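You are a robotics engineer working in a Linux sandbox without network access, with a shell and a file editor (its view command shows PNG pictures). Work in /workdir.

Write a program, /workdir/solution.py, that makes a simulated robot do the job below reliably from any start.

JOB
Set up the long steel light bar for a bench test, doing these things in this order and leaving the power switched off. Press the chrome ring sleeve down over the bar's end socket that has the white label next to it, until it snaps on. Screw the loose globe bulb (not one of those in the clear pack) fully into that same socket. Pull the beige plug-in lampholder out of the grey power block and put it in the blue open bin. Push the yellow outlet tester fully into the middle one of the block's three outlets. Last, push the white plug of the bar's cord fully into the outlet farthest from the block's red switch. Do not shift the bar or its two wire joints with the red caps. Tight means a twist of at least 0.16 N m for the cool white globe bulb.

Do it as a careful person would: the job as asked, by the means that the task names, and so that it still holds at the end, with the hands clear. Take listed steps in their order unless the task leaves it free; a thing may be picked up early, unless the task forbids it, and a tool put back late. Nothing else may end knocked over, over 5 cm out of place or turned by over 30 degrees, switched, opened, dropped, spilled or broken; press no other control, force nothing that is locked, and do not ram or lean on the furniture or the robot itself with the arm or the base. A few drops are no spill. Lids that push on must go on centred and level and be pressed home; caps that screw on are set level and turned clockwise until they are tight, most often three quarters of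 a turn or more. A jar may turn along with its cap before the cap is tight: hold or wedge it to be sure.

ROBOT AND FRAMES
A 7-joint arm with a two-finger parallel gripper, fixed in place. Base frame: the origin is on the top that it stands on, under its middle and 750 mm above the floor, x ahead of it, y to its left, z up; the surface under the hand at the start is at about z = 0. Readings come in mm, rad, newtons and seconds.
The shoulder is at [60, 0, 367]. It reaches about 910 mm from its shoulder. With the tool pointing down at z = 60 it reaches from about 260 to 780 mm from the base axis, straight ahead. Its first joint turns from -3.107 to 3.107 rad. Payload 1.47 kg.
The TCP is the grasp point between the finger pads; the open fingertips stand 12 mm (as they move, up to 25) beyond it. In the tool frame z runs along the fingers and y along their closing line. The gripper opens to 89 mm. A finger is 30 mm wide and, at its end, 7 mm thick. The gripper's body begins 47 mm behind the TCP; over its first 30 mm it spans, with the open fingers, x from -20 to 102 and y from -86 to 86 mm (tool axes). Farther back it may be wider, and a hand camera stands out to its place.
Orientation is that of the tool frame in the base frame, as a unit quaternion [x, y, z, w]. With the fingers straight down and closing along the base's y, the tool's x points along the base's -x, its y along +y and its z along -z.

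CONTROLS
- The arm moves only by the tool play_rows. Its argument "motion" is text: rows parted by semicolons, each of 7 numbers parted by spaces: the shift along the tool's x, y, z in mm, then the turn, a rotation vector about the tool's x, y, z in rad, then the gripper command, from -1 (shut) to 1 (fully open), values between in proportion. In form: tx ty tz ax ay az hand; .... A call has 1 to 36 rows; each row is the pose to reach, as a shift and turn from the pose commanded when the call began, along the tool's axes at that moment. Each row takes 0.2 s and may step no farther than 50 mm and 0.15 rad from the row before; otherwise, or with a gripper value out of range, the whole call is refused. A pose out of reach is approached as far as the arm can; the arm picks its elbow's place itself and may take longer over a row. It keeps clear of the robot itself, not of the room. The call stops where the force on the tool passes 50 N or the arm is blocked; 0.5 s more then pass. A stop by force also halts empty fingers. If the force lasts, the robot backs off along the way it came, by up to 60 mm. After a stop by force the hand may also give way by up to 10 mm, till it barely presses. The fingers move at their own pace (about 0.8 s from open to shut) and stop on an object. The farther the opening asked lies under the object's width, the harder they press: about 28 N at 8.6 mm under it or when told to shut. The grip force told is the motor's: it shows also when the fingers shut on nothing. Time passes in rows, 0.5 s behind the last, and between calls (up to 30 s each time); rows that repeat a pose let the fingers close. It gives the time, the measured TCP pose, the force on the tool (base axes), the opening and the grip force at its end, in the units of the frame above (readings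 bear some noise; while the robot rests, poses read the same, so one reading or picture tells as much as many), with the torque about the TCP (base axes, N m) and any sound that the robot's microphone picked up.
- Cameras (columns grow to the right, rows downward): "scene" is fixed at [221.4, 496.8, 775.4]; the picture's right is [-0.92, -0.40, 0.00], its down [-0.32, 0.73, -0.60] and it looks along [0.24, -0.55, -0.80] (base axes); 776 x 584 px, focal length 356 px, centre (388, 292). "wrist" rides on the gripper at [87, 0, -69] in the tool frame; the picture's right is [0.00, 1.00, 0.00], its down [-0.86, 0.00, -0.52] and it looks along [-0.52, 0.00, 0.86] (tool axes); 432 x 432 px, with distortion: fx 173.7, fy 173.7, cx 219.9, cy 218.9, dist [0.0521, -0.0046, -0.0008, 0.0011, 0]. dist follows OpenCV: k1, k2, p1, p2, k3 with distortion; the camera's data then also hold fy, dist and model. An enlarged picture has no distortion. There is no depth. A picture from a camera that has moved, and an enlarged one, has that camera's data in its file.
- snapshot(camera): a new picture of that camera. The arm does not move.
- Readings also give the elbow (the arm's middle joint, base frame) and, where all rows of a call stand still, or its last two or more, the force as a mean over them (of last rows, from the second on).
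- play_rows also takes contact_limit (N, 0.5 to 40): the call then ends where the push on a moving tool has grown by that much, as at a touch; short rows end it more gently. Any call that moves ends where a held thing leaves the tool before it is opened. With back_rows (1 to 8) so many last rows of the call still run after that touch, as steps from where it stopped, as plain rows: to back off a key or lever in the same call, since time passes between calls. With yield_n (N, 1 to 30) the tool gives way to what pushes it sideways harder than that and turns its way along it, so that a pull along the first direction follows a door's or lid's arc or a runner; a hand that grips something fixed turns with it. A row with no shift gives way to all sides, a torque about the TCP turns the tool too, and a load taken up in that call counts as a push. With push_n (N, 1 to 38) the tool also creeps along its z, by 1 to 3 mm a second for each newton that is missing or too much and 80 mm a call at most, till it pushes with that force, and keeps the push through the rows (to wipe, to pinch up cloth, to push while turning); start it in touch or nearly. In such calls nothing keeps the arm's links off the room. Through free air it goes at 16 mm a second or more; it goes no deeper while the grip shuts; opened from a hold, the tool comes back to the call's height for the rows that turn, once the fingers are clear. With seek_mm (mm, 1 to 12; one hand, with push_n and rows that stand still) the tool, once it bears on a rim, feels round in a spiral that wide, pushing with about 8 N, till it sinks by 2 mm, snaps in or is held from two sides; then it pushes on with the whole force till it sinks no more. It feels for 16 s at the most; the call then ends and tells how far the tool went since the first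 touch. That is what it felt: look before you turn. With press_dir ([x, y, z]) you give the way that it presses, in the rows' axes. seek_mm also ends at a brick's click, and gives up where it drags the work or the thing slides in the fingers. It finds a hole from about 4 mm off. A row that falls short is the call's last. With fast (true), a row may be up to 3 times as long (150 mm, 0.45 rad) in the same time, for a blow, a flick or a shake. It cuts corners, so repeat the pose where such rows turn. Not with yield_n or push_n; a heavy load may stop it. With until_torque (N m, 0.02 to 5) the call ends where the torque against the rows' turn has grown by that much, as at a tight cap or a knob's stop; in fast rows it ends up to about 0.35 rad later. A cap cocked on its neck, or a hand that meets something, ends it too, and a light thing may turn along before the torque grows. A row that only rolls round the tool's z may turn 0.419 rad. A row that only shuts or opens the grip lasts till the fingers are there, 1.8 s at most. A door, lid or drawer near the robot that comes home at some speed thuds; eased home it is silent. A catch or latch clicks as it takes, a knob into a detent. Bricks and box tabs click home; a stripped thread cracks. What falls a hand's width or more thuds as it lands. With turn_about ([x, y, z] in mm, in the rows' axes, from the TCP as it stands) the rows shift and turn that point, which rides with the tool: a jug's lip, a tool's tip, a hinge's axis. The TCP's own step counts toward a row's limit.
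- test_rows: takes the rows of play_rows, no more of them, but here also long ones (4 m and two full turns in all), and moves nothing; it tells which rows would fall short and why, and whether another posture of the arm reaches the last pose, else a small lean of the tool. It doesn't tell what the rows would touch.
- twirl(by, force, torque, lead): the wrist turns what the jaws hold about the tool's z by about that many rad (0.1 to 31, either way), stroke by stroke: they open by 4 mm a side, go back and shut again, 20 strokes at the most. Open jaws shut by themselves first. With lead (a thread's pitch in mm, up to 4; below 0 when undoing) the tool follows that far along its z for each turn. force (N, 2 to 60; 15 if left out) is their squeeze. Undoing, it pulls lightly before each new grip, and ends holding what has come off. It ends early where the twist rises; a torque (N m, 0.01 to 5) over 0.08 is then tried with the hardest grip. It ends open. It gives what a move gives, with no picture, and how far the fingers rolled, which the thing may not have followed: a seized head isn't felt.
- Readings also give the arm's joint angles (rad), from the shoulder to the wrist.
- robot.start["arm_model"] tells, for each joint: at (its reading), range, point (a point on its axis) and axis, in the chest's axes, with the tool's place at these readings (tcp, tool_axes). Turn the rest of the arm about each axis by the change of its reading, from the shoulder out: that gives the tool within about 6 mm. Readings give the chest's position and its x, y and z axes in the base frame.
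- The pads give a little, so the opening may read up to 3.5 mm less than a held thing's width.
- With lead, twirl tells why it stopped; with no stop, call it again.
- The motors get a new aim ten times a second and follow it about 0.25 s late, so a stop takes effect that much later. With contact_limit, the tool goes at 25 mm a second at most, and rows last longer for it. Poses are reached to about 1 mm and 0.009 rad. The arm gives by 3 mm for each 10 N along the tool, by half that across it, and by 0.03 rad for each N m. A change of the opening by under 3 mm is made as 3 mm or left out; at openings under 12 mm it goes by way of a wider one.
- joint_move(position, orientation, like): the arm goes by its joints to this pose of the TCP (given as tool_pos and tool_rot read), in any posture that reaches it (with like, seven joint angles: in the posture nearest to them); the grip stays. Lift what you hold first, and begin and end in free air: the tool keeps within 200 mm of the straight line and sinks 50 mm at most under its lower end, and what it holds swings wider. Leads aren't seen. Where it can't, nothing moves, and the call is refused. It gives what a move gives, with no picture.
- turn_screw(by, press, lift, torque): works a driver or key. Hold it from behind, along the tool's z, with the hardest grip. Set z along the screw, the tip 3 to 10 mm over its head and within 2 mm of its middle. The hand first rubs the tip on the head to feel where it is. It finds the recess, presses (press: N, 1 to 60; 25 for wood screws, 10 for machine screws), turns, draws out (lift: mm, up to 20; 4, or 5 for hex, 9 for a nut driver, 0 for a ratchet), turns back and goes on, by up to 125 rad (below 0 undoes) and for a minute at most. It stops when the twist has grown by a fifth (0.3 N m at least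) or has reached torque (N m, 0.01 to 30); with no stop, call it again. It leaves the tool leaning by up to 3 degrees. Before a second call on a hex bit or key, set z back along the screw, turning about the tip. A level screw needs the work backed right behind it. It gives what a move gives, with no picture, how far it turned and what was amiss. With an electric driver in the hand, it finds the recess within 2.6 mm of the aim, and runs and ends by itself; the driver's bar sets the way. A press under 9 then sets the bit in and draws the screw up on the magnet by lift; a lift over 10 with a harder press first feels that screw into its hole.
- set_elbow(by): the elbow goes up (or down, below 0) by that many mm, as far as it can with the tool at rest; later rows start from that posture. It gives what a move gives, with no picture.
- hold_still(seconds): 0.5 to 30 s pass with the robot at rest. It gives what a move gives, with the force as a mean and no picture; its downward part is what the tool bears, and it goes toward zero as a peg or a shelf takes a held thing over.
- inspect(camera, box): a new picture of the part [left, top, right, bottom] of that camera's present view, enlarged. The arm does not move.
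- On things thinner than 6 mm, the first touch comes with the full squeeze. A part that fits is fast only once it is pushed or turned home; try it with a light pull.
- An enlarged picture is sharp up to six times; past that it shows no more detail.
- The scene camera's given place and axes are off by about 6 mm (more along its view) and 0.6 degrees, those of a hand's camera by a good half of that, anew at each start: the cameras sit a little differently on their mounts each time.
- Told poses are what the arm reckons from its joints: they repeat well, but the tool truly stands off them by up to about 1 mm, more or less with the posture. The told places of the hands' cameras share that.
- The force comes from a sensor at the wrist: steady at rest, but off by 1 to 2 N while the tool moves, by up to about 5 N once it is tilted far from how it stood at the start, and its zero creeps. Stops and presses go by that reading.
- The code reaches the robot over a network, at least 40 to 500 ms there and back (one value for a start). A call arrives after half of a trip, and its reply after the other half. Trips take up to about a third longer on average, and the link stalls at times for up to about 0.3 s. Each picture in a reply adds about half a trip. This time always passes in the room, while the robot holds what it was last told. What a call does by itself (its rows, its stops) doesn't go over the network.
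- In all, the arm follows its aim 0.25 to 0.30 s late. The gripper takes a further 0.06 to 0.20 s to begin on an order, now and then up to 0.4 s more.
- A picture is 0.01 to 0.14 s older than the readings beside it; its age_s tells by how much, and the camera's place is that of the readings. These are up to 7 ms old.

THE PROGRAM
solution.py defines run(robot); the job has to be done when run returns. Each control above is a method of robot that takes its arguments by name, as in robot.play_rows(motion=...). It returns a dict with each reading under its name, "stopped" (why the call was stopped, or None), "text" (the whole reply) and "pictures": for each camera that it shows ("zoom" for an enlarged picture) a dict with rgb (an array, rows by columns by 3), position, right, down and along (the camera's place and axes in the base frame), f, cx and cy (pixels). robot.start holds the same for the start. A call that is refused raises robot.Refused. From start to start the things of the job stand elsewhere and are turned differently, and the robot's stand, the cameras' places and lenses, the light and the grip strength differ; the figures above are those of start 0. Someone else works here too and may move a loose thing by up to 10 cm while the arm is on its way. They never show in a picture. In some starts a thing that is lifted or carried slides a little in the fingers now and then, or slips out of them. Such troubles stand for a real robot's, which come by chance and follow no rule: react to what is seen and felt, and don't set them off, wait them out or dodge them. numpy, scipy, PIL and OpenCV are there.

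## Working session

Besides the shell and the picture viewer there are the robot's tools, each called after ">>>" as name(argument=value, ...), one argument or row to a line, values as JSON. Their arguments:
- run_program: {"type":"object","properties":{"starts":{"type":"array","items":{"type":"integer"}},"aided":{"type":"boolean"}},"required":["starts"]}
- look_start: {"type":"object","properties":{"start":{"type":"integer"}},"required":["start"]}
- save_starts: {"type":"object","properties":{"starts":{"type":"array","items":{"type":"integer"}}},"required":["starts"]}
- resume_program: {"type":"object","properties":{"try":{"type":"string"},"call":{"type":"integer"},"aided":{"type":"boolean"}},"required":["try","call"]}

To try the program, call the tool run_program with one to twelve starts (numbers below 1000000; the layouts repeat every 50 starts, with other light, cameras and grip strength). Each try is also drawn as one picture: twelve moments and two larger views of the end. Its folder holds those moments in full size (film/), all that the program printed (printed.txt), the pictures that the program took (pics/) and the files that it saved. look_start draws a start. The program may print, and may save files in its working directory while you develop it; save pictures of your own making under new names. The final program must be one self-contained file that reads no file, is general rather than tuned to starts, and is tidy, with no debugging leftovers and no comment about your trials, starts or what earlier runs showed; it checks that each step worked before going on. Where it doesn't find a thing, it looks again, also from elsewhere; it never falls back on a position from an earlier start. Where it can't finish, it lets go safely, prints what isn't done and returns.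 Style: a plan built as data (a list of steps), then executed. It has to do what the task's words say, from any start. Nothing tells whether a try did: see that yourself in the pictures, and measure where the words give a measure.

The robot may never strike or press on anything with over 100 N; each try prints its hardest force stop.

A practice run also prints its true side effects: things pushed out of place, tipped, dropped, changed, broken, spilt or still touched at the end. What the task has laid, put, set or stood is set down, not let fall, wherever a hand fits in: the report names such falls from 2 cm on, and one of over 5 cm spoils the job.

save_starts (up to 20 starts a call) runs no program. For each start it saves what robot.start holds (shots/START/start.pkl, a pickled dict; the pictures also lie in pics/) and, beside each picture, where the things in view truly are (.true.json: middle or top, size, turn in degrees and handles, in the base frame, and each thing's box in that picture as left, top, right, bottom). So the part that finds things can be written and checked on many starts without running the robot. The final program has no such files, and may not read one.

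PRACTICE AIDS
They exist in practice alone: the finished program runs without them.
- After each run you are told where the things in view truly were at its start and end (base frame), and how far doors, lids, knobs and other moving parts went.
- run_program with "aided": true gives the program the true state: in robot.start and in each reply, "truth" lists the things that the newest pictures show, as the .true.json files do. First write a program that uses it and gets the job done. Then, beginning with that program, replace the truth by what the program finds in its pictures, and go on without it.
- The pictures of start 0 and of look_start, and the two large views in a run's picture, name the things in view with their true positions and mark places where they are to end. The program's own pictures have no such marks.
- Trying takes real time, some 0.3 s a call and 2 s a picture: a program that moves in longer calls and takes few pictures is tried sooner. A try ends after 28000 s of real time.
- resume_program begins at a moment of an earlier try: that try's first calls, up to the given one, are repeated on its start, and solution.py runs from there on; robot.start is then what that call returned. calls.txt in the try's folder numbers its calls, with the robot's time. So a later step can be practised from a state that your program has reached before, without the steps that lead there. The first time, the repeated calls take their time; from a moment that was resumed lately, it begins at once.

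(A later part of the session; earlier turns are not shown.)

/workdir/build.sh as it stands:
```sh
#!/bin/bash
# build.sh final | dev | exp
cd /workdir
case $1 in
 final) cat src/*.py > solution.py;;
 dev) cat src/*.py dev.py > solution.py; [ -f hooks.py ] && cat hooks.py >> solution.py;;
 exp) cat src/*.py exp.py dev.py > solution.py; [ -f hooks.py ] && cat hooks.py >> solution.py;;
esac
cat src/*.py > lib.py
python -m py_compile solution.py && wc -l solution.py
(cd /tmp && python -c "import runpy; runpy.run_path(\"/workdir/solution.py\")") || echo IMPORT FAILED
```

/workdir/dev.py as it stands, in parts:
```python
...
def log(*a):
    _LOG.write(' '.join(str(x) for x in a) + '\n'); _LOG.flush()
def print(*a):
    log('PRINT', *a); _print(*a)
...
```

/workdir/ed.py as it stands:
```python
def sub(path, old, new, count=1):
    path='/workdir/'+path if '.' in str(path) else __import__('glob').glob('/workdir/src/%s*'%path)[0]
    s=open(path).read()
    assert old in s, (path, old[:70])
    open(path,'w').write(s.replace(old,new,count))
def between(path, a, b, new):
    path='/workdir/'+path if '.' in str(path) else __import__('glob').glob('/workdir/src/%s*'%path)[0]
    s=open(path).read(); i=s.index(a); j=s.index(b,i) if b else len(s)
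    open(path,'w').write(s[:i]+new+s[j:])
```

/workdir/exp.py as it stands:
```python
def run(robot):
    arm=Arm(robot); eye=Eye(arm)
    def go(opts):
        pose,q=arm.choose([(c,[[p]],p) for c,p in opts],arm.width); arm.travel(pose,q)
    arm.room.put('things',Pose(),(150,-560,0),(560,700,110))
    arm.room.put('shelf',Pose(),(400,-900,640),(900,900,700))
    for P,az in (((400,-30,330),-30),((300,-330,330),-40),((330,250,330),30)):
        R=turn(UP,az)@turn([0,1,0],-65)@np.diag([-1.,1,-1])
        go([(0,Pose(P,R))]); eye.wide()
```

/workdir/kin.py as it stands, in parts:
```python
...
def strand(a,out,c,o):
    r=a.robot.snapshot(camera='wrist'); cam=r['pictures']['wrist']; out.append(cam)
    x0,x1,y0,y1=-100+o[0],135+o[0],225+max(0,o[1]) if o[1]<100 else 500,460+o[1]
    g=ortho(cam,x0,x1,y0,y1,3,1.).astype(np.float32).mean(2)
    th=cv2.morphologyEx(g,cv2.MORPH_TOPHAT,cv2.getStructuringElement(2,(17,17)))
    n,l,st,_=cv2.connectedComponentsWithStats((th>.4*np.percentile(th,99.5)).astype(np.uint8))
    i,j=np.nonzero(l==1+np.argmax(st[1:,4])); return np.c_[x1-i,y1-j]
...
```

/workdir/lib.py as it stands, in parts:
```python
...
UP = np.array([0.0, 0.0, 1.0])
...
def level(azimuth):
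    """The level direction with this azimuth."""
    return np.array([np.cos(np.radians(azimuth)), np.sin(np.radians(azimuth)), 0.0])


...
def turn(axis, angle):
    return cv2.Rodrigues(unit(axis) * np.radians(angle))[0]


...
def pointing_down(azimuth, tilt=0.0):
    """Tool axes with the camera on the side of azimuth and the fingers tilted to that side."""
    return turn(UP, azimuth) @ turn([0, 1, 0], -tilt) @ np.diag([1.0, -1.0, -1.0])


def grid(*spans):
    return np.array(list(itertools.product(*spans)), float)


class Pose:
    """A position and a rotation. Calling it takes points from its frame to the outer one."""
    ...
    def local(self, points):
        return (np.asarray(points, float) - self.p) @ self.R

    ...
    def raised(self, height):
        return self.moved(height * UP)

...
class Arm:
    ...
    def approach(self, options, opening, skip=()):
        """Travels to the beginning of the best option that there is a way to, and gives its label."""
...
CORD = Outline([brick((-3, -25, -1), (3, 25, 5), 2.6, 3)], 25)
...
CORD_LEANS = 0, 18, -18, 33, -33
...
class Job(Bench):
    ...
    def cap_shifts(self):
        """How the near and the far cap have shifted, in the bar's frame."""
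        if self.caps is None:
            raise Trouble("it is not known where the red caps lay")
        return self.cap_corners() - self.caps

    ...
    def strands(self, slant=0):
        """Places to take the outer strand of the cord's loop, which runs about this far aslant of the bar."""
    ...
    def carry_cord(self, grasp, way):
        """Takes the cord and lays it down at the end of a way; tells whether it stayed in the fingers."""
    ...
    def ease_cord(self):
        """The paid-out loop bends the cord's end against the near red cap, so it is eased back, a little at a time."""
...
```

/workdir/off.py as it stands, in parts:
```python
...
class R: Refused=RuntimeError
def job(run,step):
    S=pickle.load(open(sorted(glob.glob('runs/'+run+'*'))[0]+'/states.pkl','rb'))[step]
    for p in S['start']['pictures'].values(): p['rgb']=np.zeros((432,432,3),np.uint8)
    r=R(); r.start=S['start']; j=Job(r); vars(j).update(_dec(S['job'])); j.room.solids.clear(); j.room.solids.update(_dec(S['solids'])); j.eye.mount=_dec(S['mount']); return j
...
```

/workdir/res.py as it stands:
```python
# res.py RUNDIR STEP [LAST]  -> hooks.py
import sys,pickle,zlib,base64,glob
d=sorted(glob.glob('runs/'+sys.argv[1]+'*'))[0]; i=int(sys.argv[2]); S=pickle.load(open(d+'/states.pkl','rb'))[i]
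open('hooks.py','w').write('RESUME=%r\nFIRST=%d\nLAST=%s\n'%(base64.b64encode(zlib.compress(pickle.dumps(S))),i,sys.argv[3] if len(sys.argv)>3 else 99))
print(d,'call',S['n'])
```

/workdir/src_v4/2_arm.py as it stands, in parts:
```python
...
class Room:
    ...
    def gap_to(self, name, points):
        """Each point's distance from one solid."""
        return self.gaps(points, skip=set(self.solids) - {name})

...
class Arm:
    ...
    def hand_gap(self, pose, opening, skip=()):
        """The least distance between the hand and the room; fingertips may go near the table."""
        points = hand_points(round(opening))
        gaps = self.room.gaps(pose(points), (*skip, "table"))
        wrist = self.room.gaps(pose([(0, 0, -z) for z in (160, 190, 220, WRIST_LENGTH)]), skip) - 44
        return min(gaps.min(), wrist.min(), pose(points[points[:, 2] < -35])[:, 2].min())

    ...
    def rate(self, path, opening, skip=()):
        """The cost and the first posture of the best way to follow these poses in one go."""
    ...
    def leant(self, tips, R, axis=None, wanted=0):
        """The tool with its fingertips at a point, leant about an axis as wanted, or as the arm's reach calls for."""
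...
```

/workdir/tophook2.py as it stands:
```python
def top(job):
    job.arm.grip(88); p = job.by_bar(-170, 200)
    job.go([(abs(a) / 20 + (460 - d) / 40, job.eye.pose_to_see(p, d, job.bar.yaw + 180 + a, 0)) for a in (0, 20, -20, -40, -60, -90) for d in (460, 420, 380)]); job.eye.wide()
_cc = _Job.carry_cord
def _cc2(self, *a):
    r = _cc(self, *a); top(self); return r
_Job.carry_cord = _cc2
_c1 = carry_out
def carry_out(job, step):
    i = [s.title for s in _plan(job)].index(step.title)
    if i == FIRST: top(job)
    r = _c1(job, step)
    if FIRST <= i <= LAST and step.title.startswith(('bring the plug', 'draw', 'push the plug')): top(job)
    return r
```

```bash
cd /workdir && sed -n '350,400p' runs/095_start319/log.txt | sed -E 's/ q \[[^]]*\]//; s/plug_in>//; s/play_ //' | cut -c1-150; sed -n '/    def press(/,/    def [a-z_]*(self.*/p;/    def add_load/,/^$/p' src/2_arm.py; cat off.py
```

```text
#287 press_home>line t556 [ 237.3 -245.4  125.4] F [ 0.  -0.2  1.1] M [0.07, 0.03, 0.0] w 0.0 ["stopped in row 4: the force on the tool changed by as 
#288 press_home>press>nudge t558 [ 237.2 -245.   125.3] F [ 0.4 -1.   3.1] M [0.05, 0.03, 0.0] w 0.0 
#289 press_home>press>nudge t559 [ 237.6 -246.2  125.1] F [-1.   0.2  8.3] M [0.09, 0.02, -0.01] w 0.0 
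#290 press_home>press>nudge t560 [ 238.  -246.6  125. ] F [0.9 0.3 9.6] M [0.07, -0.02, -0.01] w 0.0 
#291 press_home>press>nudge t561 [ 238.1 -246.6  124.8] F [-0.2  0.4 12.4] M [0.06, 0.01, -0.01] w 0.0 
#292 press_home>press>nudge t562 [ 238.6 -246.7  124.7] F [ 0.9  1.5 17. ] M [0.1, -0.03, -0.01] w 0.0 
#293 press_home>press>nudge t563 [ 238.6 -246.4  124.6] F [-1.2 -1.8 18.3] M [0.02, 0.04, 0.01] w 0.0 
#294 press_home>press>nudge t564 [ 238.5 -246.5  124.6] F [-0.4  0.6 23.4] M [0.09, 0.0, 0.01] w 0.0 
#295 press_home>press>nudge t565 [ 238.5 -246.5  124.5] F [-0.4  0.6 25.5] M [0.07, 0.0, 0.0] w 0.0 
#296 press_home>press>nudge t566 [ 238.4 -246.5  124.5] F [-0.5 -0.1 27.3] M [0.08, -0.02, 0.0] w 0.0 
#297 press_home>press>nudge t567 [ 238.3 -246.5  124.4] F [ 1.1  1.3 31.4] M [0.11, -0.05, -0.03] w 0.0 
#298 press_home>press>nudge t568 [ 238.3 -246.5  124.4] F [-1.1 -0.4 33.7] M [0.06, -0.01, 0.0] w 0.0 
#299 press_home>press>nudge t569 [ 238.3 -246.5  124.3] F [-1.9  0.4 36.5] M [0.07, 0.0, 0.0] w 0.0 
#300 press_home>press>nudge t570 [ 238.2 -246.5  124.3] F [ 0.4  1.  37.9] M [0.08, -0.05, -0.03] w 0.0 
#301 press_home>press>nudge t572 [ 238.1 -246.5  124.2] F [ 0.5  0.3 39.7] M [0.08, -0.07, -0.02] w 0.0 
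#302 press_home>add_load>nudge t573 [ 238.  -246.5  123.3] F [ 0.1 -0.5  0.4] M [0.08, 0.01, 0.0] w 0.0 ['stopped in row 1: the force on the tool pass
#303 press_home>add_load>nudge t574 [ 238.1 -246.3  124.1] F [ 0.  -0.3  0.3] M [0.07, 0.0, 0.0] w 0.0 
#304 press_home>grip t575 [ 238.1 -246.3  124.1] F [ 0.  -0.2  0.3] M [0.05, 0.0, 0.0] w 0.0 
#305 press_home>line t577 [ 236.9 -244.3  188.2] F [-0.2  0.   0.1] M [0.02, -0.04, -0.01] w 0.0 
PRINT While trying to push the tester into the middle outlet: the tester did not snap in.
#306 recover>line t578 [ 237.1 -244.6  189.2] F [-0.5 -0.3  0.6] M [0.07, -0.08, -0.01] w 0.0 
#307 stands_in>look_at>grip t580 [ 237.  -244.6  189. ] F [-0.6 -0.4  0.5] M [0.09, -0.09, 0.0] w 60.0 
#308 joint stands_in>look_at>go>approach>travel t582 [ 242.6 -252.2  150.7] F [0.3 0.  0.1] M [0.02, 0.04, -0.01] w 60.0 
#309 pic 48 stands_in>zoom
   SEE TESTER 0.53 [ 235.2 -239.    54.8] yaw 0 up [-1.0, 0.0, 0.0] TRUE [([237.0, -244.0, 62.0], -90.0, 2)]
#310 press_home>grip t585 [ 242.5 -252.3  150.9] F [ 0.  -0.3  0.6] M [0.06, 0.0, 0.0] w 0.0 
#311 joint press_home>approach>travel t587 [ 236.9 -245.1  187.6] F [ 0.  -0.3  0. ] M [0.05, 0.01, -0.01] w 0.0 
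#312 press_home>line t591 [ 237.5 -245.3  122.2] F [ 0.7 -0.6  1.5] M [0.04, 0.05, 0.0] w 0.0 ["stopped in row 7: the force on the tool changed by as 
#313 press_home>grip t592 [ 237.4 -245.2  122.2] F [ 0.5 -0.4  1.2] M [0.08, 0.05, 0.0] w 0.0 
#314 press_home>line t594 [ 237.5 -245.3  122.2] F [ 0.2 -0.3  0.9] M [0.06, 0.02, 0.0] w 0.0 ["stopped in row 2: the force on the tool changed by as 
#315 press_home>press>nudge t595 [ 237.5 -245.3  122.1] F [-0.4  0.5  3.3] M [0.05, 0.02, 0.0] w 0.0 
#316 press_home>press>nudge t596 [ 237.8 -245.8  121.9] F [-0.7  0.5  7.2] M [0.02, 0.03, 0.0] w 0.0 
#317 press_home>press>nudge t597 [ 237.9 -245.8  121.7] F [1.5 1.5 9.5] M [0.07, 0.01, 0.01] w 0.0 
#318 press_home>press>nudge t598 [ 237.9 -245.7  121.6] F [-1.1 -0.9 13.6] M [0.03, 0.07, -0.01] w 0.0 
#319 press_home>press>nudge t599 [ 237.9 -245.7  121.6] F [ 0.1  1.  16.1] M [0.07, 0.01, 0.0] w 0.0 
#320 press_home>press>nudge t600 [ 237.8 -245.3  121.6] F [ 1.  -0.5 17.2] M [0.06, 0.0, 0.0] w 0.0 
#321 press_home>press>nudge t601 [ 237.8 -245.3  121.5] F [-0.5  0.5 22.6] M [0.07, 0.03, 0.0] w 0.0 
#322 press_home>press>nudge t602 [ 237.8 -245.2  121.5] F [-0.5 -0.2 24.6] M [0.07, 0.04, 0.0] w 0.0 
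#323 press_home>press>nudge t603 [ 237.8 -245.2  121.4] F [-1.2  0.  29.2] M [0.06, 0.04, 0.0] w 0.0 
#324 press_home>press>nudge t604 [ 237.7 -245.1  121.4] F [-1.1 -0.6 31.2] M [0.06, 0.06, 0.0] w 0.0 
#325 press_home>press>nudge t606 [ 236.2 -244.5  119.3] F [-1.9 -0.2 32. ] M [0.06, 0.01, 0.0] w 0.0 ['heard: snap']
#326 press_home>press>nudge t607 [ 235.  -244.5  119. ] F [-2.4 -0.9 33.8] M [0.01, 0.03, -0.01] w 0.0 
#327 press_home>press>nudge t608 [ 233.8 -244.3  118.7] F [-0.2 -1.8 34.4] M [0.03, -0.02, 0.02] w 0.0 
#328 press_home>press>nudge t609 [ 233.9 -244.4  118.7] F [-1.7 -0.4 36.5] M [0.06, 0.01, 0.01] w 0.0 
#329 press_home>press>nudge t610 [ 233.8 -244.4  118.7] F [ 0.7  0.2 38.2] M [0.06, -0.05, -0.01] w 0.0 
#330 press_home>add_load>nudge t611 [ 232.9 -244.6  119.3] F [0.9 0.  1.6] M [0.08, -0.02, 0.0] w 0.0 
#331 press_home>grip t612 [ 232.8 -244.5  119.3] F [ 0.9 -0.9  2.1] M [0.06, -0.04, 0.0] w 0.0 
#332 press_home>line t614 [ 236.7 -244.5  188. ] F [-0.1 -0.1  0.4] M [0.03, -0.02, -0.01] w 0.0 
STEP 9 note where the red caps lie after call 332
#333 note_caps>cap_corners>views_of>look_at>grip t616 [ 236.7 -244.6  187.7] F [-0.1 -0.1  0.3] M [0.03, -0.01, 0.0] w 60.0 
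#334 joint note_caps>cap_corners>views_of>look_at>go>approach>travel t618 [ 366.9 -126.5  185. ] F [ 0.  -0.6  0.5] M [0.1, 0.0, 0.0] w 60.0 
    def press(self, most):
        """Pushes straight down, ever harder, till the force is `most`.

        The arm bends aside under the load, so its aim is led the other way. It also
        gives way to any push from the side, which would wedge a plug in its outlet.
        """
        idle = self.force
        for _ in range(60):
            load, bend = self.force - idle, self.aim.p - self.pose.p
            step = np.clip((most - load[2]) / 4, 1.0, 1.5)
            aside = 0.4 * load + step * bend / max(-bend[2], 3)
            if load[2] >= most or self.nudge(np.r_[np.clip(aside[:2], -2, 2), -step]):
                return

    def add_load(self, share):
    def add_load(self, share):
        """Changes the present push by a share of itself."""
        self.nudge(share * (self.aim.p - self.pose.p))

# offline Job rebuilt from a saved step state
import pickle,glob,time,numpy as np
from lib import *
np.set_printoptions(precision=2,suppress=True,linewidth=200)
def _dec(v):
    if isinstance(v, tuple) and len(v) == 3 and isinstance(v[0], str) and v[0] == 'Pose': return Pose(v[1], v[2])
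    if isinstance(v, dict): return {k: _dec(x) for k, x in v.items()}
    if type(v) in (tuple, list): return type(v)(_dec(x) for x in v)
    return v
class R: Refused=RuntimeError
def job(run,step):
    S=pickle.load(open(sorted(glob.glob('runs/'+run+'*'))[0]+'/states.pkl','rb'))[step]
    for p in S['start']['pictures'].values(): p['rgb']=np.zeros((432,432,3),np.uint8)
    r=R(); r.start=S['start']; j=Job(r); vars(j).update(_dec(S['job'])); j.room.solids.clear(); j.room.solids.update(_dec(S['solids'])); j.eye.mount=_dec(S['mount']); return j
def why(j,path,opening,skip=()):
    a=j.arm
    for p in path:
        gs={n:a.hand_gap(p,opening,[m for m in j.room.solids if m not in (n,'table')]) for n in j.room.solids if n not in (*skip,'table')}
        n=min(gs,key=gs.get); qs=a.kin.postures(p)
        print(p.p,'wrist %.0f'%norm(p.backed(247).p-a.kin.shoulder),n,'%.0f'%gs[n],[(q.round(1).tolist(),round(a.link_gap(q,skip))) for q in qs[:2]])
```

```bash
cd /workdir && cat > t57.py <<'E'
from off import *
import sys,re
run=sys.argv[1]
j=job(run,16); arm=j.arm
L=open(glob.glob('runs/'+run+'*')[0]+'/log.txt').read().split('STEP 16')[1].split('STEP 17')[0]
blocks=L.split('strands>zoom')[1:]
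print('stand',j.room.solids['stand'][0].p,j.room.solids['stand'][1:],'shoulder',arm.kin.shoulder)
for b in blocks[:int(sys.argv[2])]:
  print('--')
  for m in re.findall(r'SEE CORD (\S+) \[(.*?)\] yaw (\S+)',b)[:7]:
    sc,p,yaw=float(m[0]),np.array(m[1].split(),float),float(m[2])
    if sc<0.42: continue
    print('strand',sc,p,j.bar.local(p)[:2],yaw,'gap',j.room.gap_to('stand',p))
    if len(sys.argv)>3:
      shift=40*level(j.bar.yaw-50)
      for flip,lean in grid((0,180),CORD_LEANS):
        Rr=pointing_down(yaw+90+flip); g,e=(arm.leant(t,Rr,Rr[:,1],lean) for t in (p,p+shift))
        c=[arm.rate([x],36,())[0] for x in (g.raised(80),g,e.raised(10),e.raised(3),e.raised(100))]
        print('   ',flip,lean,np.round(c,1),'%.1f'%arm.rate([g.raised(80),g,e.raised(10),e.raised(3),e.raised(100)],36,())[0],'hand gap %.0f %.0f'%(arm.hand_gap(g,36,()),arm.hand_gap(e,36,())),'tilt %.0f %.0f'%(np.degrees(np.arccos(-g.R[2,2])),np.degrees(np.arccos(-e.R[2,2]))))
E
python t57.py 095_start307 1 v | cut -c1-140 | head -40; python t57.py 095_start331 2; sed -n '/    def rate/,/    def choose/p;/    def hand_gap/,/^$/p' src/2_arm.py
```

```text
stand [0. 0. 0.] (array([-145., -218.,    0.]), array([135., 218., 100.]), 0.0) shoulder [ 60.1   0.  367. ]
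--
strand 0.83 [137.8 205.8   0. ] [-134.88   65.  ] 90.0 gap 2.8000000000000114
    0.0 0.0 [inf inf inf inf 1.2] inf hand gap -12 -24 tilt 21 21
    0.0 18.0 [inf inf inf inf 1.2] inf hand gap -12 -24 tilt 21 21
    0.0 -18.0 [inf inf inf inf inf] inf hand gap -50 -47 tilt 48 57
    0.0 33.0 [inf inf inf inf 1.9] inf hand gap -10 -39 tilt 33 33
    0.0 -33.0 [inf inf inf inf inf] inf hand gap -50 -47 tilt 48 57
    180.0 0.0 [inf inf inf inf 0.5] inf hand gap -17 -44 tilt 21 21
    180.0 18.0 [inf inf inf inf 0.5] inf hand gap -47 -44 tilt 48 21
    180.0 -18.0 [inf inf inf inf 0.5] inf hand gap -17 -44 tilt 21 21
    180.0 33.0 [inf inf inf inf inf] inf hand gap -47 -47 tilt 48 57
    180.0 -33.0 [inf inf inf inf 1.3] inf hand gap -16 -36 tilt 33 33
strand 0.8 [-95.2 206.3   0. ] [-366.53   90.05] 90.0 gap 0.0
    0.0 0.0 [inf inf inf inf inf] inf hand gap -43 -54 tilt 6 18
    0.0 18.0 [inf inf inf inf inf] inf hand gap -43 -54 tilt 6 18
    0.0 -18.0 [inf inf inf inf inf] inf hand gap -43 -54 tilt 18 18
    0.0 33.0 [inf inf inf inf inf] inf hand gap -49 -50 tilt 54 57
    0.0 -33.0 [inf inf inf inf inf] inf hand gap -40 -49 tilt 33 33
    180.0 0.0 [inf inf inf inf inf] inf hand gap -43 -54 tilt 6 18
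    180.0 18.0 [inf inf inf inf inf] inf hand gap -43 -54 tilt 18 18
    180.0 -18.0 [inf inf inf inf inf] inf hand gap -43 -54 tilt 6 18
    180.0 33.0 [inf inf inf inf inf] inf hand gap -40 -49 tilt 33 33
    180.0 -33.0 [inf inf inf inf inf] inf hand gap -48 -50 tilt 54 57
strand 0.61 [ 57.5 247.6   0. ] [-210.33  115.03] 46.0 gap 29.599999999999994
    0.0 0.0 [inf inf inf inf inf] inf hand gap -14 -25 tilt 9 18
    0.0 18.0 [inf inf inf inf inf] inf hand gap -14 -25 tilt 9 18
    0.0 -18.0 [inf inf inf inf inf] inf hand gap -6 -25 tilt 18 18
    0.0 33.0 [inf inf inf inf inf] inf hand gap -14 -47 tilt 9 60
    0.0 -33.0 [inf inf inf inf inf] inf hand gap 2 -26 tilt 33 33
    180.0 0.0 [inf inf inf inf inf] inf hand gap -19 -25 tilt 9 18
    180.0 18.0 [inf inf inf inf inf] inf hand gap -11 -25 tilt 18 18
    180.0 -18.0 [inf inf inf inf inf] inf hand gap -19 -25 tilt 9 18
    180.0 33.0 [inf inf inf inf inf] inf hand gap 2 -26 tilt 33 33
    180.0 -33.0 [inf inf inf inf inf] inf hand gap -19 -47 tilt 9 60
strand 0.59 [ 32.3 270.    0. ] [-233.03  139.96] 51.0 gap 52.0
    0.0 0.0 [0.5 inf inf inf 1.7] inf hand gap -1 -19 tilt 3 12
    0.0 18.0 [0.5 inf inf inf 1.7] inf hand gap -1 -19 tilt 3 12
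    0.0 -18.0 [0.2 1.1 inf inf 1.5] inf hand gap 12 -16 tilt 18 18
    0.0 33.0 [inf inf inf inf inf] inf hand gap -47 -49 tilt 60 60
stand [0. 0. 0.] (array([-145., -218.,    0.]), array([135., 218., 100.]), 0.0) shoulder [ 59.9   0.1 366.9]
--
strand 0.79 [105.5 204.6   0. ] [-167.72   64.96] 90.0 gap 0.0
strand 0.54 [ 48.  248.7   0. ] [-220.15  114.98] 58.0 gap 30.69999999999999
strand 0.55 [ 20.9 270.9   0. ] [-244.7   139.97] 50.0 gap 52.89999999999998
strand 0.52 [  1.6 294.    0. ] [-261.41  165.01] 54.0 gap 76.0
--
strand 0.67 [ 97.9 203.8   0. ] [-175.36   64.98] 90.0 gap 0.0
strand 0.55 [ 67.6 225.7   0. ] [-203.13   90.01] 48.0 gap 7.699999999999989
strand 0.64 [ 42.6 248.1   0. ] [-225.58  114.97] 49.0 gap 30.099999999999994
strand 0.54 [ 15.6 270.4   0. ] [-250.03  140.04] 51.0 gap 52.39999999999998
    def hand_gap(self, pose, opening, skip=()):
        """The least distance between the hand and the room; fingertips may go near the table."""
        points = hand_points(round(opening))
        gaps = self.room.gaps(pose(points), (*skip, "table"))
        wrist = self.room.gaps(pose([(0, 0, -z) for z in (160, 190, 220, WRIST_LENGTH)]), skip) - 44
        return min(gaps.min(), wrist.min(), pose(points[points[:, 2] < -35])[:, 2].min())

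    def rate(self, path, opening, skip=()):
        """The cost and the first posture of the best way to follow these poses in one go."""
        best = np.inf, None
        gap = min(self.hand_gap(pose, opening, skip) for pose in path if pose is not self.pose)
        if gap < 3:
            return best
        for first in [self.q] if path[0] is self.pose else self.kin.postures(path[0]):
            if any(np.abs(first - q).max() < 0.15 for q in self.refused):
                continue
            q, worst, least = first, 0.0, gap
            for pose in path:
                before, q = q, self.kin.solve(pose, q)
                if q is None or np.abs(q - before).max() > 1.7:
                    break
                worst, least = max(worst, self.kin.strain(q)), min(least, self.link_gap(q, skip) + 3)
            else:
                cost = worst + max(0.0, 20 - least) / 10 + 0.02 * ((first - self.q) ** 2).sum()
                if least >= 3 and cost < best[0]:
                    best = cost, first
        return best

    def choose(self, options, opening, skip=(), good=0.5):
```

```bash
cd /workdir && python - <<'E'
from ed import *
between(6,'    def ease_cord(self):','    # Ending, and getting out of trouble','''    def ease_cord(self):
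        """The paid-out loop bends the cord's end against the near red cap, so it is eased back, a little at a time."""
        for _ in range(4):
            near, far = self.cap_shifts()[:, 1]
            if near < 5 or near + far < 3:      # back in place, or the loop now bears on the far cap
                return
            options = [way for strand in self.strands(slant=30) for way in self.easing_ways(strand, min(4 * near, 40))]
            self.carry_cord(*self.arm.approach(options, 36))

    def easing_ways(self, strand, distance):
        """Options for taking the cord at a place and pushing it toward its end, or more toward the bar."""
        arm, options = self.arm, []
        for flip, lean, veer in grid((0, 180), CORD_LEANS, (0, 20, 40)):
            R, shift = pointing_down(strand.yaw + 90 + flip), distance * level(self.bar.yaw - 50 + veer)
            grasp = arm.leant(strand.p, R, R[:, 1], lean)
            end = arm.leant(strand.p + shift, turn(UP, -veer / 3) @ R, R[:, 1], lean)
            way = [end.raised(10), end.raised(3)]
            cost = abs(self.bar.local(strand.p)[1] - 115) / 30 + abs(lean) / 12 + veer / 15
            options.append((cost, [[grasp.raised(80), grasp, *way, end.raised(100)]], (grasp, way)))
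        return options

''')
E
./build.sh dev; cat > t57.py <<'E'
from off import *
import sys,re
for run in sys.argv[1:]:
  j=job(run,16); arm=j.arm
  L=open(glob.glob('runs/'+run+'*')[0]+'/log.txt').read().split('STEP 16')[1].split('STEP 17')[0]
  for b in L.split('strands>zoom')[1:3]:
    print('--',run)
    for m in re.findall(r'SEE CORD (\S+) \[(.*?)\] yaw (\S+)',b)[:7]:
      sc,p,yaw=float(m[0]),np.array(m[1].split(),float),float(m[2])
      if j.room.gap_to('stand',p)<25: continue
      o=j.easing_ways(Pose(p,turn(UP,yaw)),40); keys=grid((0,180),CORD_LEANS,(0,20,40))
      ok=[(k.astype(int).tolist(),round(c+r,1)) for k,(c,P,l) in zip(keys,o) if np.isfinite(r:=arm.rate(P[0],36)[0])]
      print('strand',sc,p[:2],j.bar.local(p)[:2].round(),yaw,sorted(ok,key=lambda x:x[1])[:4])
E
python t57.py 095_start307 095_start331 095_start326
```

```text
2134 solution.py
-- 095_start307
strand 0.61 [ 57.5 247.6] [-210.  115.] 46.0 []
strand 0.59 [ 32.3 270. ] [-233.  140.] 51.0 [([0, -18, 40], np.float64(6.1)), ([0, -33, 20], np.float64(6.4)), ([0, -33, 40], np.float64(6.7)), ([180, 18, 40], np.float64(9.8))]
strand 0.55 [  1.6 291.9] [-261.  165.] 57.0 [([0, -18, 20], np.float64(5.2)), ([0, 0, 40], np.float64(5.3)), ([0, -18, 40], np.float64(6.1)), ([0, 18, 40], np.float64(8.0))]
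strand 0.41 [-25.5 314.2] [-286.  190.] 44.0 [([0, 0, 0], np.float64(3.2)), ([0, 0, 20], np.float64(4.1)), ([0, -18, 0], np.float64(4.5)), ([0, 0, 40], np.float64(5.4))]
-- 095_start307
strand 0.61 [ 57.3 247.5] [-211.  115.] 46.0 []
strand 0.59 [ 32.1 270. ] [-233.  140.] 52.0 [([0, -18, 40], np.float64(6.2)), ([0, -33, 20], np.float64(6.4)), ([0, -33, 40], np.float64(6.8)), ([180, 18, 40], np.float64(9.8))]
strand 0.56 [  1.2 291.9] [-262.  165.] 57.0 [([0, -18, 20], np.float64(5.2)), ([0, 0, 40], np.float64(5.3)), ([0, -18, 40], np.float64(6.1)), ([0, 18, 40], np.float64(8.0))]
strand 0.41 [-25.8 314.2] [-286.  190.] 44.0 [([0, 0, 0], np.float64(3.2)), ([0, 0, 20], np.float64(4.1)), ([0, -18, 0], np.float64(4.5)), ([0, 0, 40], np.float64(5.4))]
-- 095_start331
strand 0.54 [ 48.  248.7] [-220.  115.] 58.0 []
strand 0.55 [ 20.9 270.9] [-245.  140.] 50.0 [([0, -18, 40], np.float64(6.0)), ([0, -33, 20], np.float64(6.4)), ([0, -33, 40], np.float64(7.3)), ([180, 18, 40], np.float64(9.1))]
strand 0.52 [  1.6 294. ] [-261.  165.] 54.0 [([0, -18, 20], np.float64(4.9)), ([0, -18, 0], np.float64(5.0)), ([0, 0, 20], np.float64(5.1)), ([0, 0, 40], np.float64(5.1))]
strand 0.41 [-25.7 316.2] [-286.  190.] 48.0 [([0, 0, 0], np.float64(3.4)), ([0, 0, 20], np.float64(4.3)), ([0, -18, 0], np.float64(4.8)), ([0, 0, 40], np.float64(5.5))]
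-- 095_start331
strand 0.64 [ 42.6 248.1] [-226.  115.] 49.0 []
strand 0.54 [ 15.6 270.4] [-250.  140.] 51.0 [([0, -18, 40], np.float64(6.2)), ([0, -33, 20], np.float64(6.4)), ([0, -33, 40], np.float64(7.7)), ([180, 18, 40], np.float64(9.3))]
strand 0.41 [ -7.7 293. ] [-271.  165.] 37.0 [([0, -18, 0], np.float64(3.5)), ([0, 0, 0], np.float64(3.8)), ([0, 0, 20], np.float64(4.6)), ([0, -18, 20], np.float64(4.8))]
strand 0.39 [-20.1 316.8] [-281.  190.] 4.0 [([0, 0, 0], np.float64(3.2)), ([0, 0, 20], np.float64(4.2)), ([0, -18, 0], np.float64(4.2)), ([0, 0, 40], np.float64(5.4))]
-- 095_start326
strand 0.3 [ 60.4 274.9] [-161.   90.] 64.0 [([0, -18, 40], np.float64(7.1)), ([0, -33, 40], np.float64(7.5)), ([180, 18, 40], np.float64(10.7)), ([180, 33, 40], np.float64(11.7))]
strand 0.52 [ 24.2 295.7] [-195.  115.] 50.0 [([0, 0, 20], np.float64(2.9)), ([0, -18, 0], np.float64(2.9)), ([0, 0, 40], np.float64(3.2)), ([0, -18, 20], np.float64(3.3))]
strand 0.57 [  1. 318.] [-215.  140.] 45.0 [([0, 0, 0], np.float64(1.5)), ([0, 0, 20], np.float64(2.7)), ([0, -18, 0], np.float64(2.8)), ([0, 0, 40], np.float64(3.9))]
strand 0.54 [-24.4 340.1] [-237.  165.] 55.0 [([0, 0, 0], np.float64(2.1)), ([180, 0, 0], np.float64(3.2)), ([0, 0, 20], np.float64(3.4)), ([0, -18, 0], np.float64(4.0))]
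strand 0.5 [-56.  361.4] [-266.  190.] 54.0 [([0, 0, 0], np.float64(3.0)), ([180, 0, 0], np.float64(4.0)), ([0, 0, 20], np.float64(4.3)), ([180, 0, 20], np.float64(5.3))]
-- 095_start326
strand 0.27 [ 68.6 250.7] [-156.   65.] 58.0 []
strand 0.54 [ 47.2 273.3] [-174.   90.] 52.0 [([0, -18, 40], np.float64(6.1)), ([0, -33, 20], np.float64(6.3)), ([0, -33, 40], np.float64(6.7)), ([180, 18, 40], np.float64(9.7))]
strand 0.57 [ 23.2 295.5] [-196.  115.] 47.0 [([0, -18, 0], np.float64(2.6)), ([0, 0, 20], np.float64(2.8)), ([0, -33, 0], np.float64(3.2)), ([0, 0, 40], np.float64(3.3))]
strand 0.59 [ -3.9 317.4] [-220.  140.] 55.0 [([0, 0, 0], np.float64(2.1)), ([0, 0, 20], np.float64(2.7)), ([0, -18, 0], np.float64(2.8)), ([0, 0, 40], np.float64(3.9))]
strand 0.53 [-34.9 338.8] [-248.  165.] 53.0 [([0, 0, 0], np.float64(2.1)), ([0, 0, 20], np.float64(3.4)), ([180, 0, 0], np.float64(3.7)), ([0, -18, 0], np.float64(4.5))]
strand 0.44 [-60.4 360.9] [-271.  190.] 28.0 [([0, 0, 0], np.float64(3.0)), ([0, 0, 20], np.float64(4.3)), ([0, -18, 0], np.float64(4.9)), ([0, 0, 40], np.float64(5.6))]
```

```bash
cd /workdir && python res.py 095_start331 16 17 && cat tophook2.py >> hooks.py && ./build.sh dev
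```

```text
runs/095_start331 call 669
2151 solution.py
```

>>> resume_program(
  try="095_start331",
  call=669,
  aided=true,
)

```text
start 331: the program ran to its end; ended at 1056 s after 11 calls; force stops 1, the hardest at 50 N; side effects: sleeve tipped; bulb tipped; picture: runs/096_start331/film.png
truly, at the start (base frame, mm): fourth lampholder middle [279.0, 153.0, 17.0], turned to 0.0 degrees (shut -2.0, open 2.0); plug-in lampholder middle [240.0, -345.0, 53.0], turned -90.0 degrees; parts bin top [464.0, -450.0, 4.0], turned 178.0 degrees; outlet tester middle [328.0, -141.0, 14.0], turned -107.0 degrees; middle bench outlet middle [240.0, -295.0, 31.0], turned -90.0 degrees; extension cord plug middle [71.0, 270.0, 8.0], turned -91.0 degrees; left bench outlet middle [240.0, -245.0, 31.0], turned -90.0 degrees; cool white globe bulb middle [440.0, 0.0, 50.0], turned -90.0 degrees; packed mirror middle [623.0, 307.0, 280.0], turned -90.0 degrees; mounting crossbar middle [375.0, 159.0, 1.0], turned -111.0 degrees; chrome socket sleeve middle [448.0, 227.0, 11.0], turned -90.0 degrees; battery cap middle [324.0, -227.0, 10.0], turned 99.0 degrees; parts dish middle [590.0, -255.0, 21.0], turned -90.0 degrees; voltage pen middle [335.0, -300.0, 9.0], turned 99.0 degrees; voltage pen button middle [338.0, -314.0, 20.0], slid to -0.0 (shut 0.0, open 2.0)
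truly, at the end (base frame, mm): fourth lampholder middle [283.0, 157.0, 17.0], turned to -0.1 degrees (shut -2.0, open 2.0); plug-in lampholder middle [465.0, -453.0, 33.0], turned -32.0 degrees; parts bin top [464.0, -450.0, 4.0], turned 178.0 degrees; outlet tester middle [237.0, -295.0, 60.0], turned -90.0 degrees; middle bench outlet middle [240.0, -295.0, 31.0], turned -90.0 degrees; extension cord plug middle [397.0, 250.0, 8.0], turned 6.0 degrees; left bench outlet middle [240.0, -245.0, 31.0], turned -90.0 degrees; white lead middle [247.0, 321.0, 31.0]; black lead middle [253.0, 315.0, 34.0]; wire nut middle [171.0, 350.0, 7.0], turned -149.0 degrees; white wire splice middle [177.0, 341.0, 7.0], turned -149.0 degrees; black wire splice middle [187.0, 363.0, 7.0], turned -124.0 degrees; wire nut middle [179.0, 369.0, 7.0], turned -124.0 degrees; extension cord middle [145.0, 345.0, 6.0]; live cord tail middle [202.0, 303.0, 3.0]; neutral cord tail middle [187.0, 291.0, 3.0]
truly, parts that move: fourth lampholder turns from -2 (shut) to 2 (open) degrees: 0 at the start, -0.1 to 0 on the way, -0.1 at the end; voltage pen button slides from 0 (shut) to 2 (open) mm: -0 at the start, -0 to -0 on the way, -0 at the end; third lampholder turns from -2 (shut) to 2 (open) degrees: 0 at the start, 0 to 0 on the way, 0 at the end; desk lamp shade turns from 0 (shut) to 30 (open) degrees: -0 at the start, -0 to -0 on the way, -0 at the end; second lampholder turns from -2 (shut) to 2 (open) degrees: 0 at the start, 0 to 0 on the way, -0 at the end; power block switch turns from -12 (shut) to 12 (open) degrees: -12 at the start, -12 to -12 on the way, -12 at the end; dimmer knob turns from -135 (shut) to 135 (open) degrees: 135 at the start, 135 to 135 on the way, 135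 at the end; first lampholder turns from -2 (shut) to 2 (open) degrees: 0 at the start, 0 to 0 on the way, 0 at the end
The job is done.
```

```bash
cd /workdir && python - <<'E'
from ed import *
between(6,'''            near, far = self.cap_shifts()[:, 1]''','''    def easing_ways''','''            near, far = self.cap_shifts()[:, 1]
            excess = near + min(far, 0)     # once the loop bears on the far cap, that one gives way as well
            if excess < 5:
                return
            distance = min(4 * excess, 40)
            options = [way for strand in self.strands(slant=30) for way in self.easing_ways(strand, distance)]
            self.carry_cord(*self.arm.approach(options, 36))

''')
E
rm -f hooks.py; ./build.sh dev
```

```text
2136 solution.py
```

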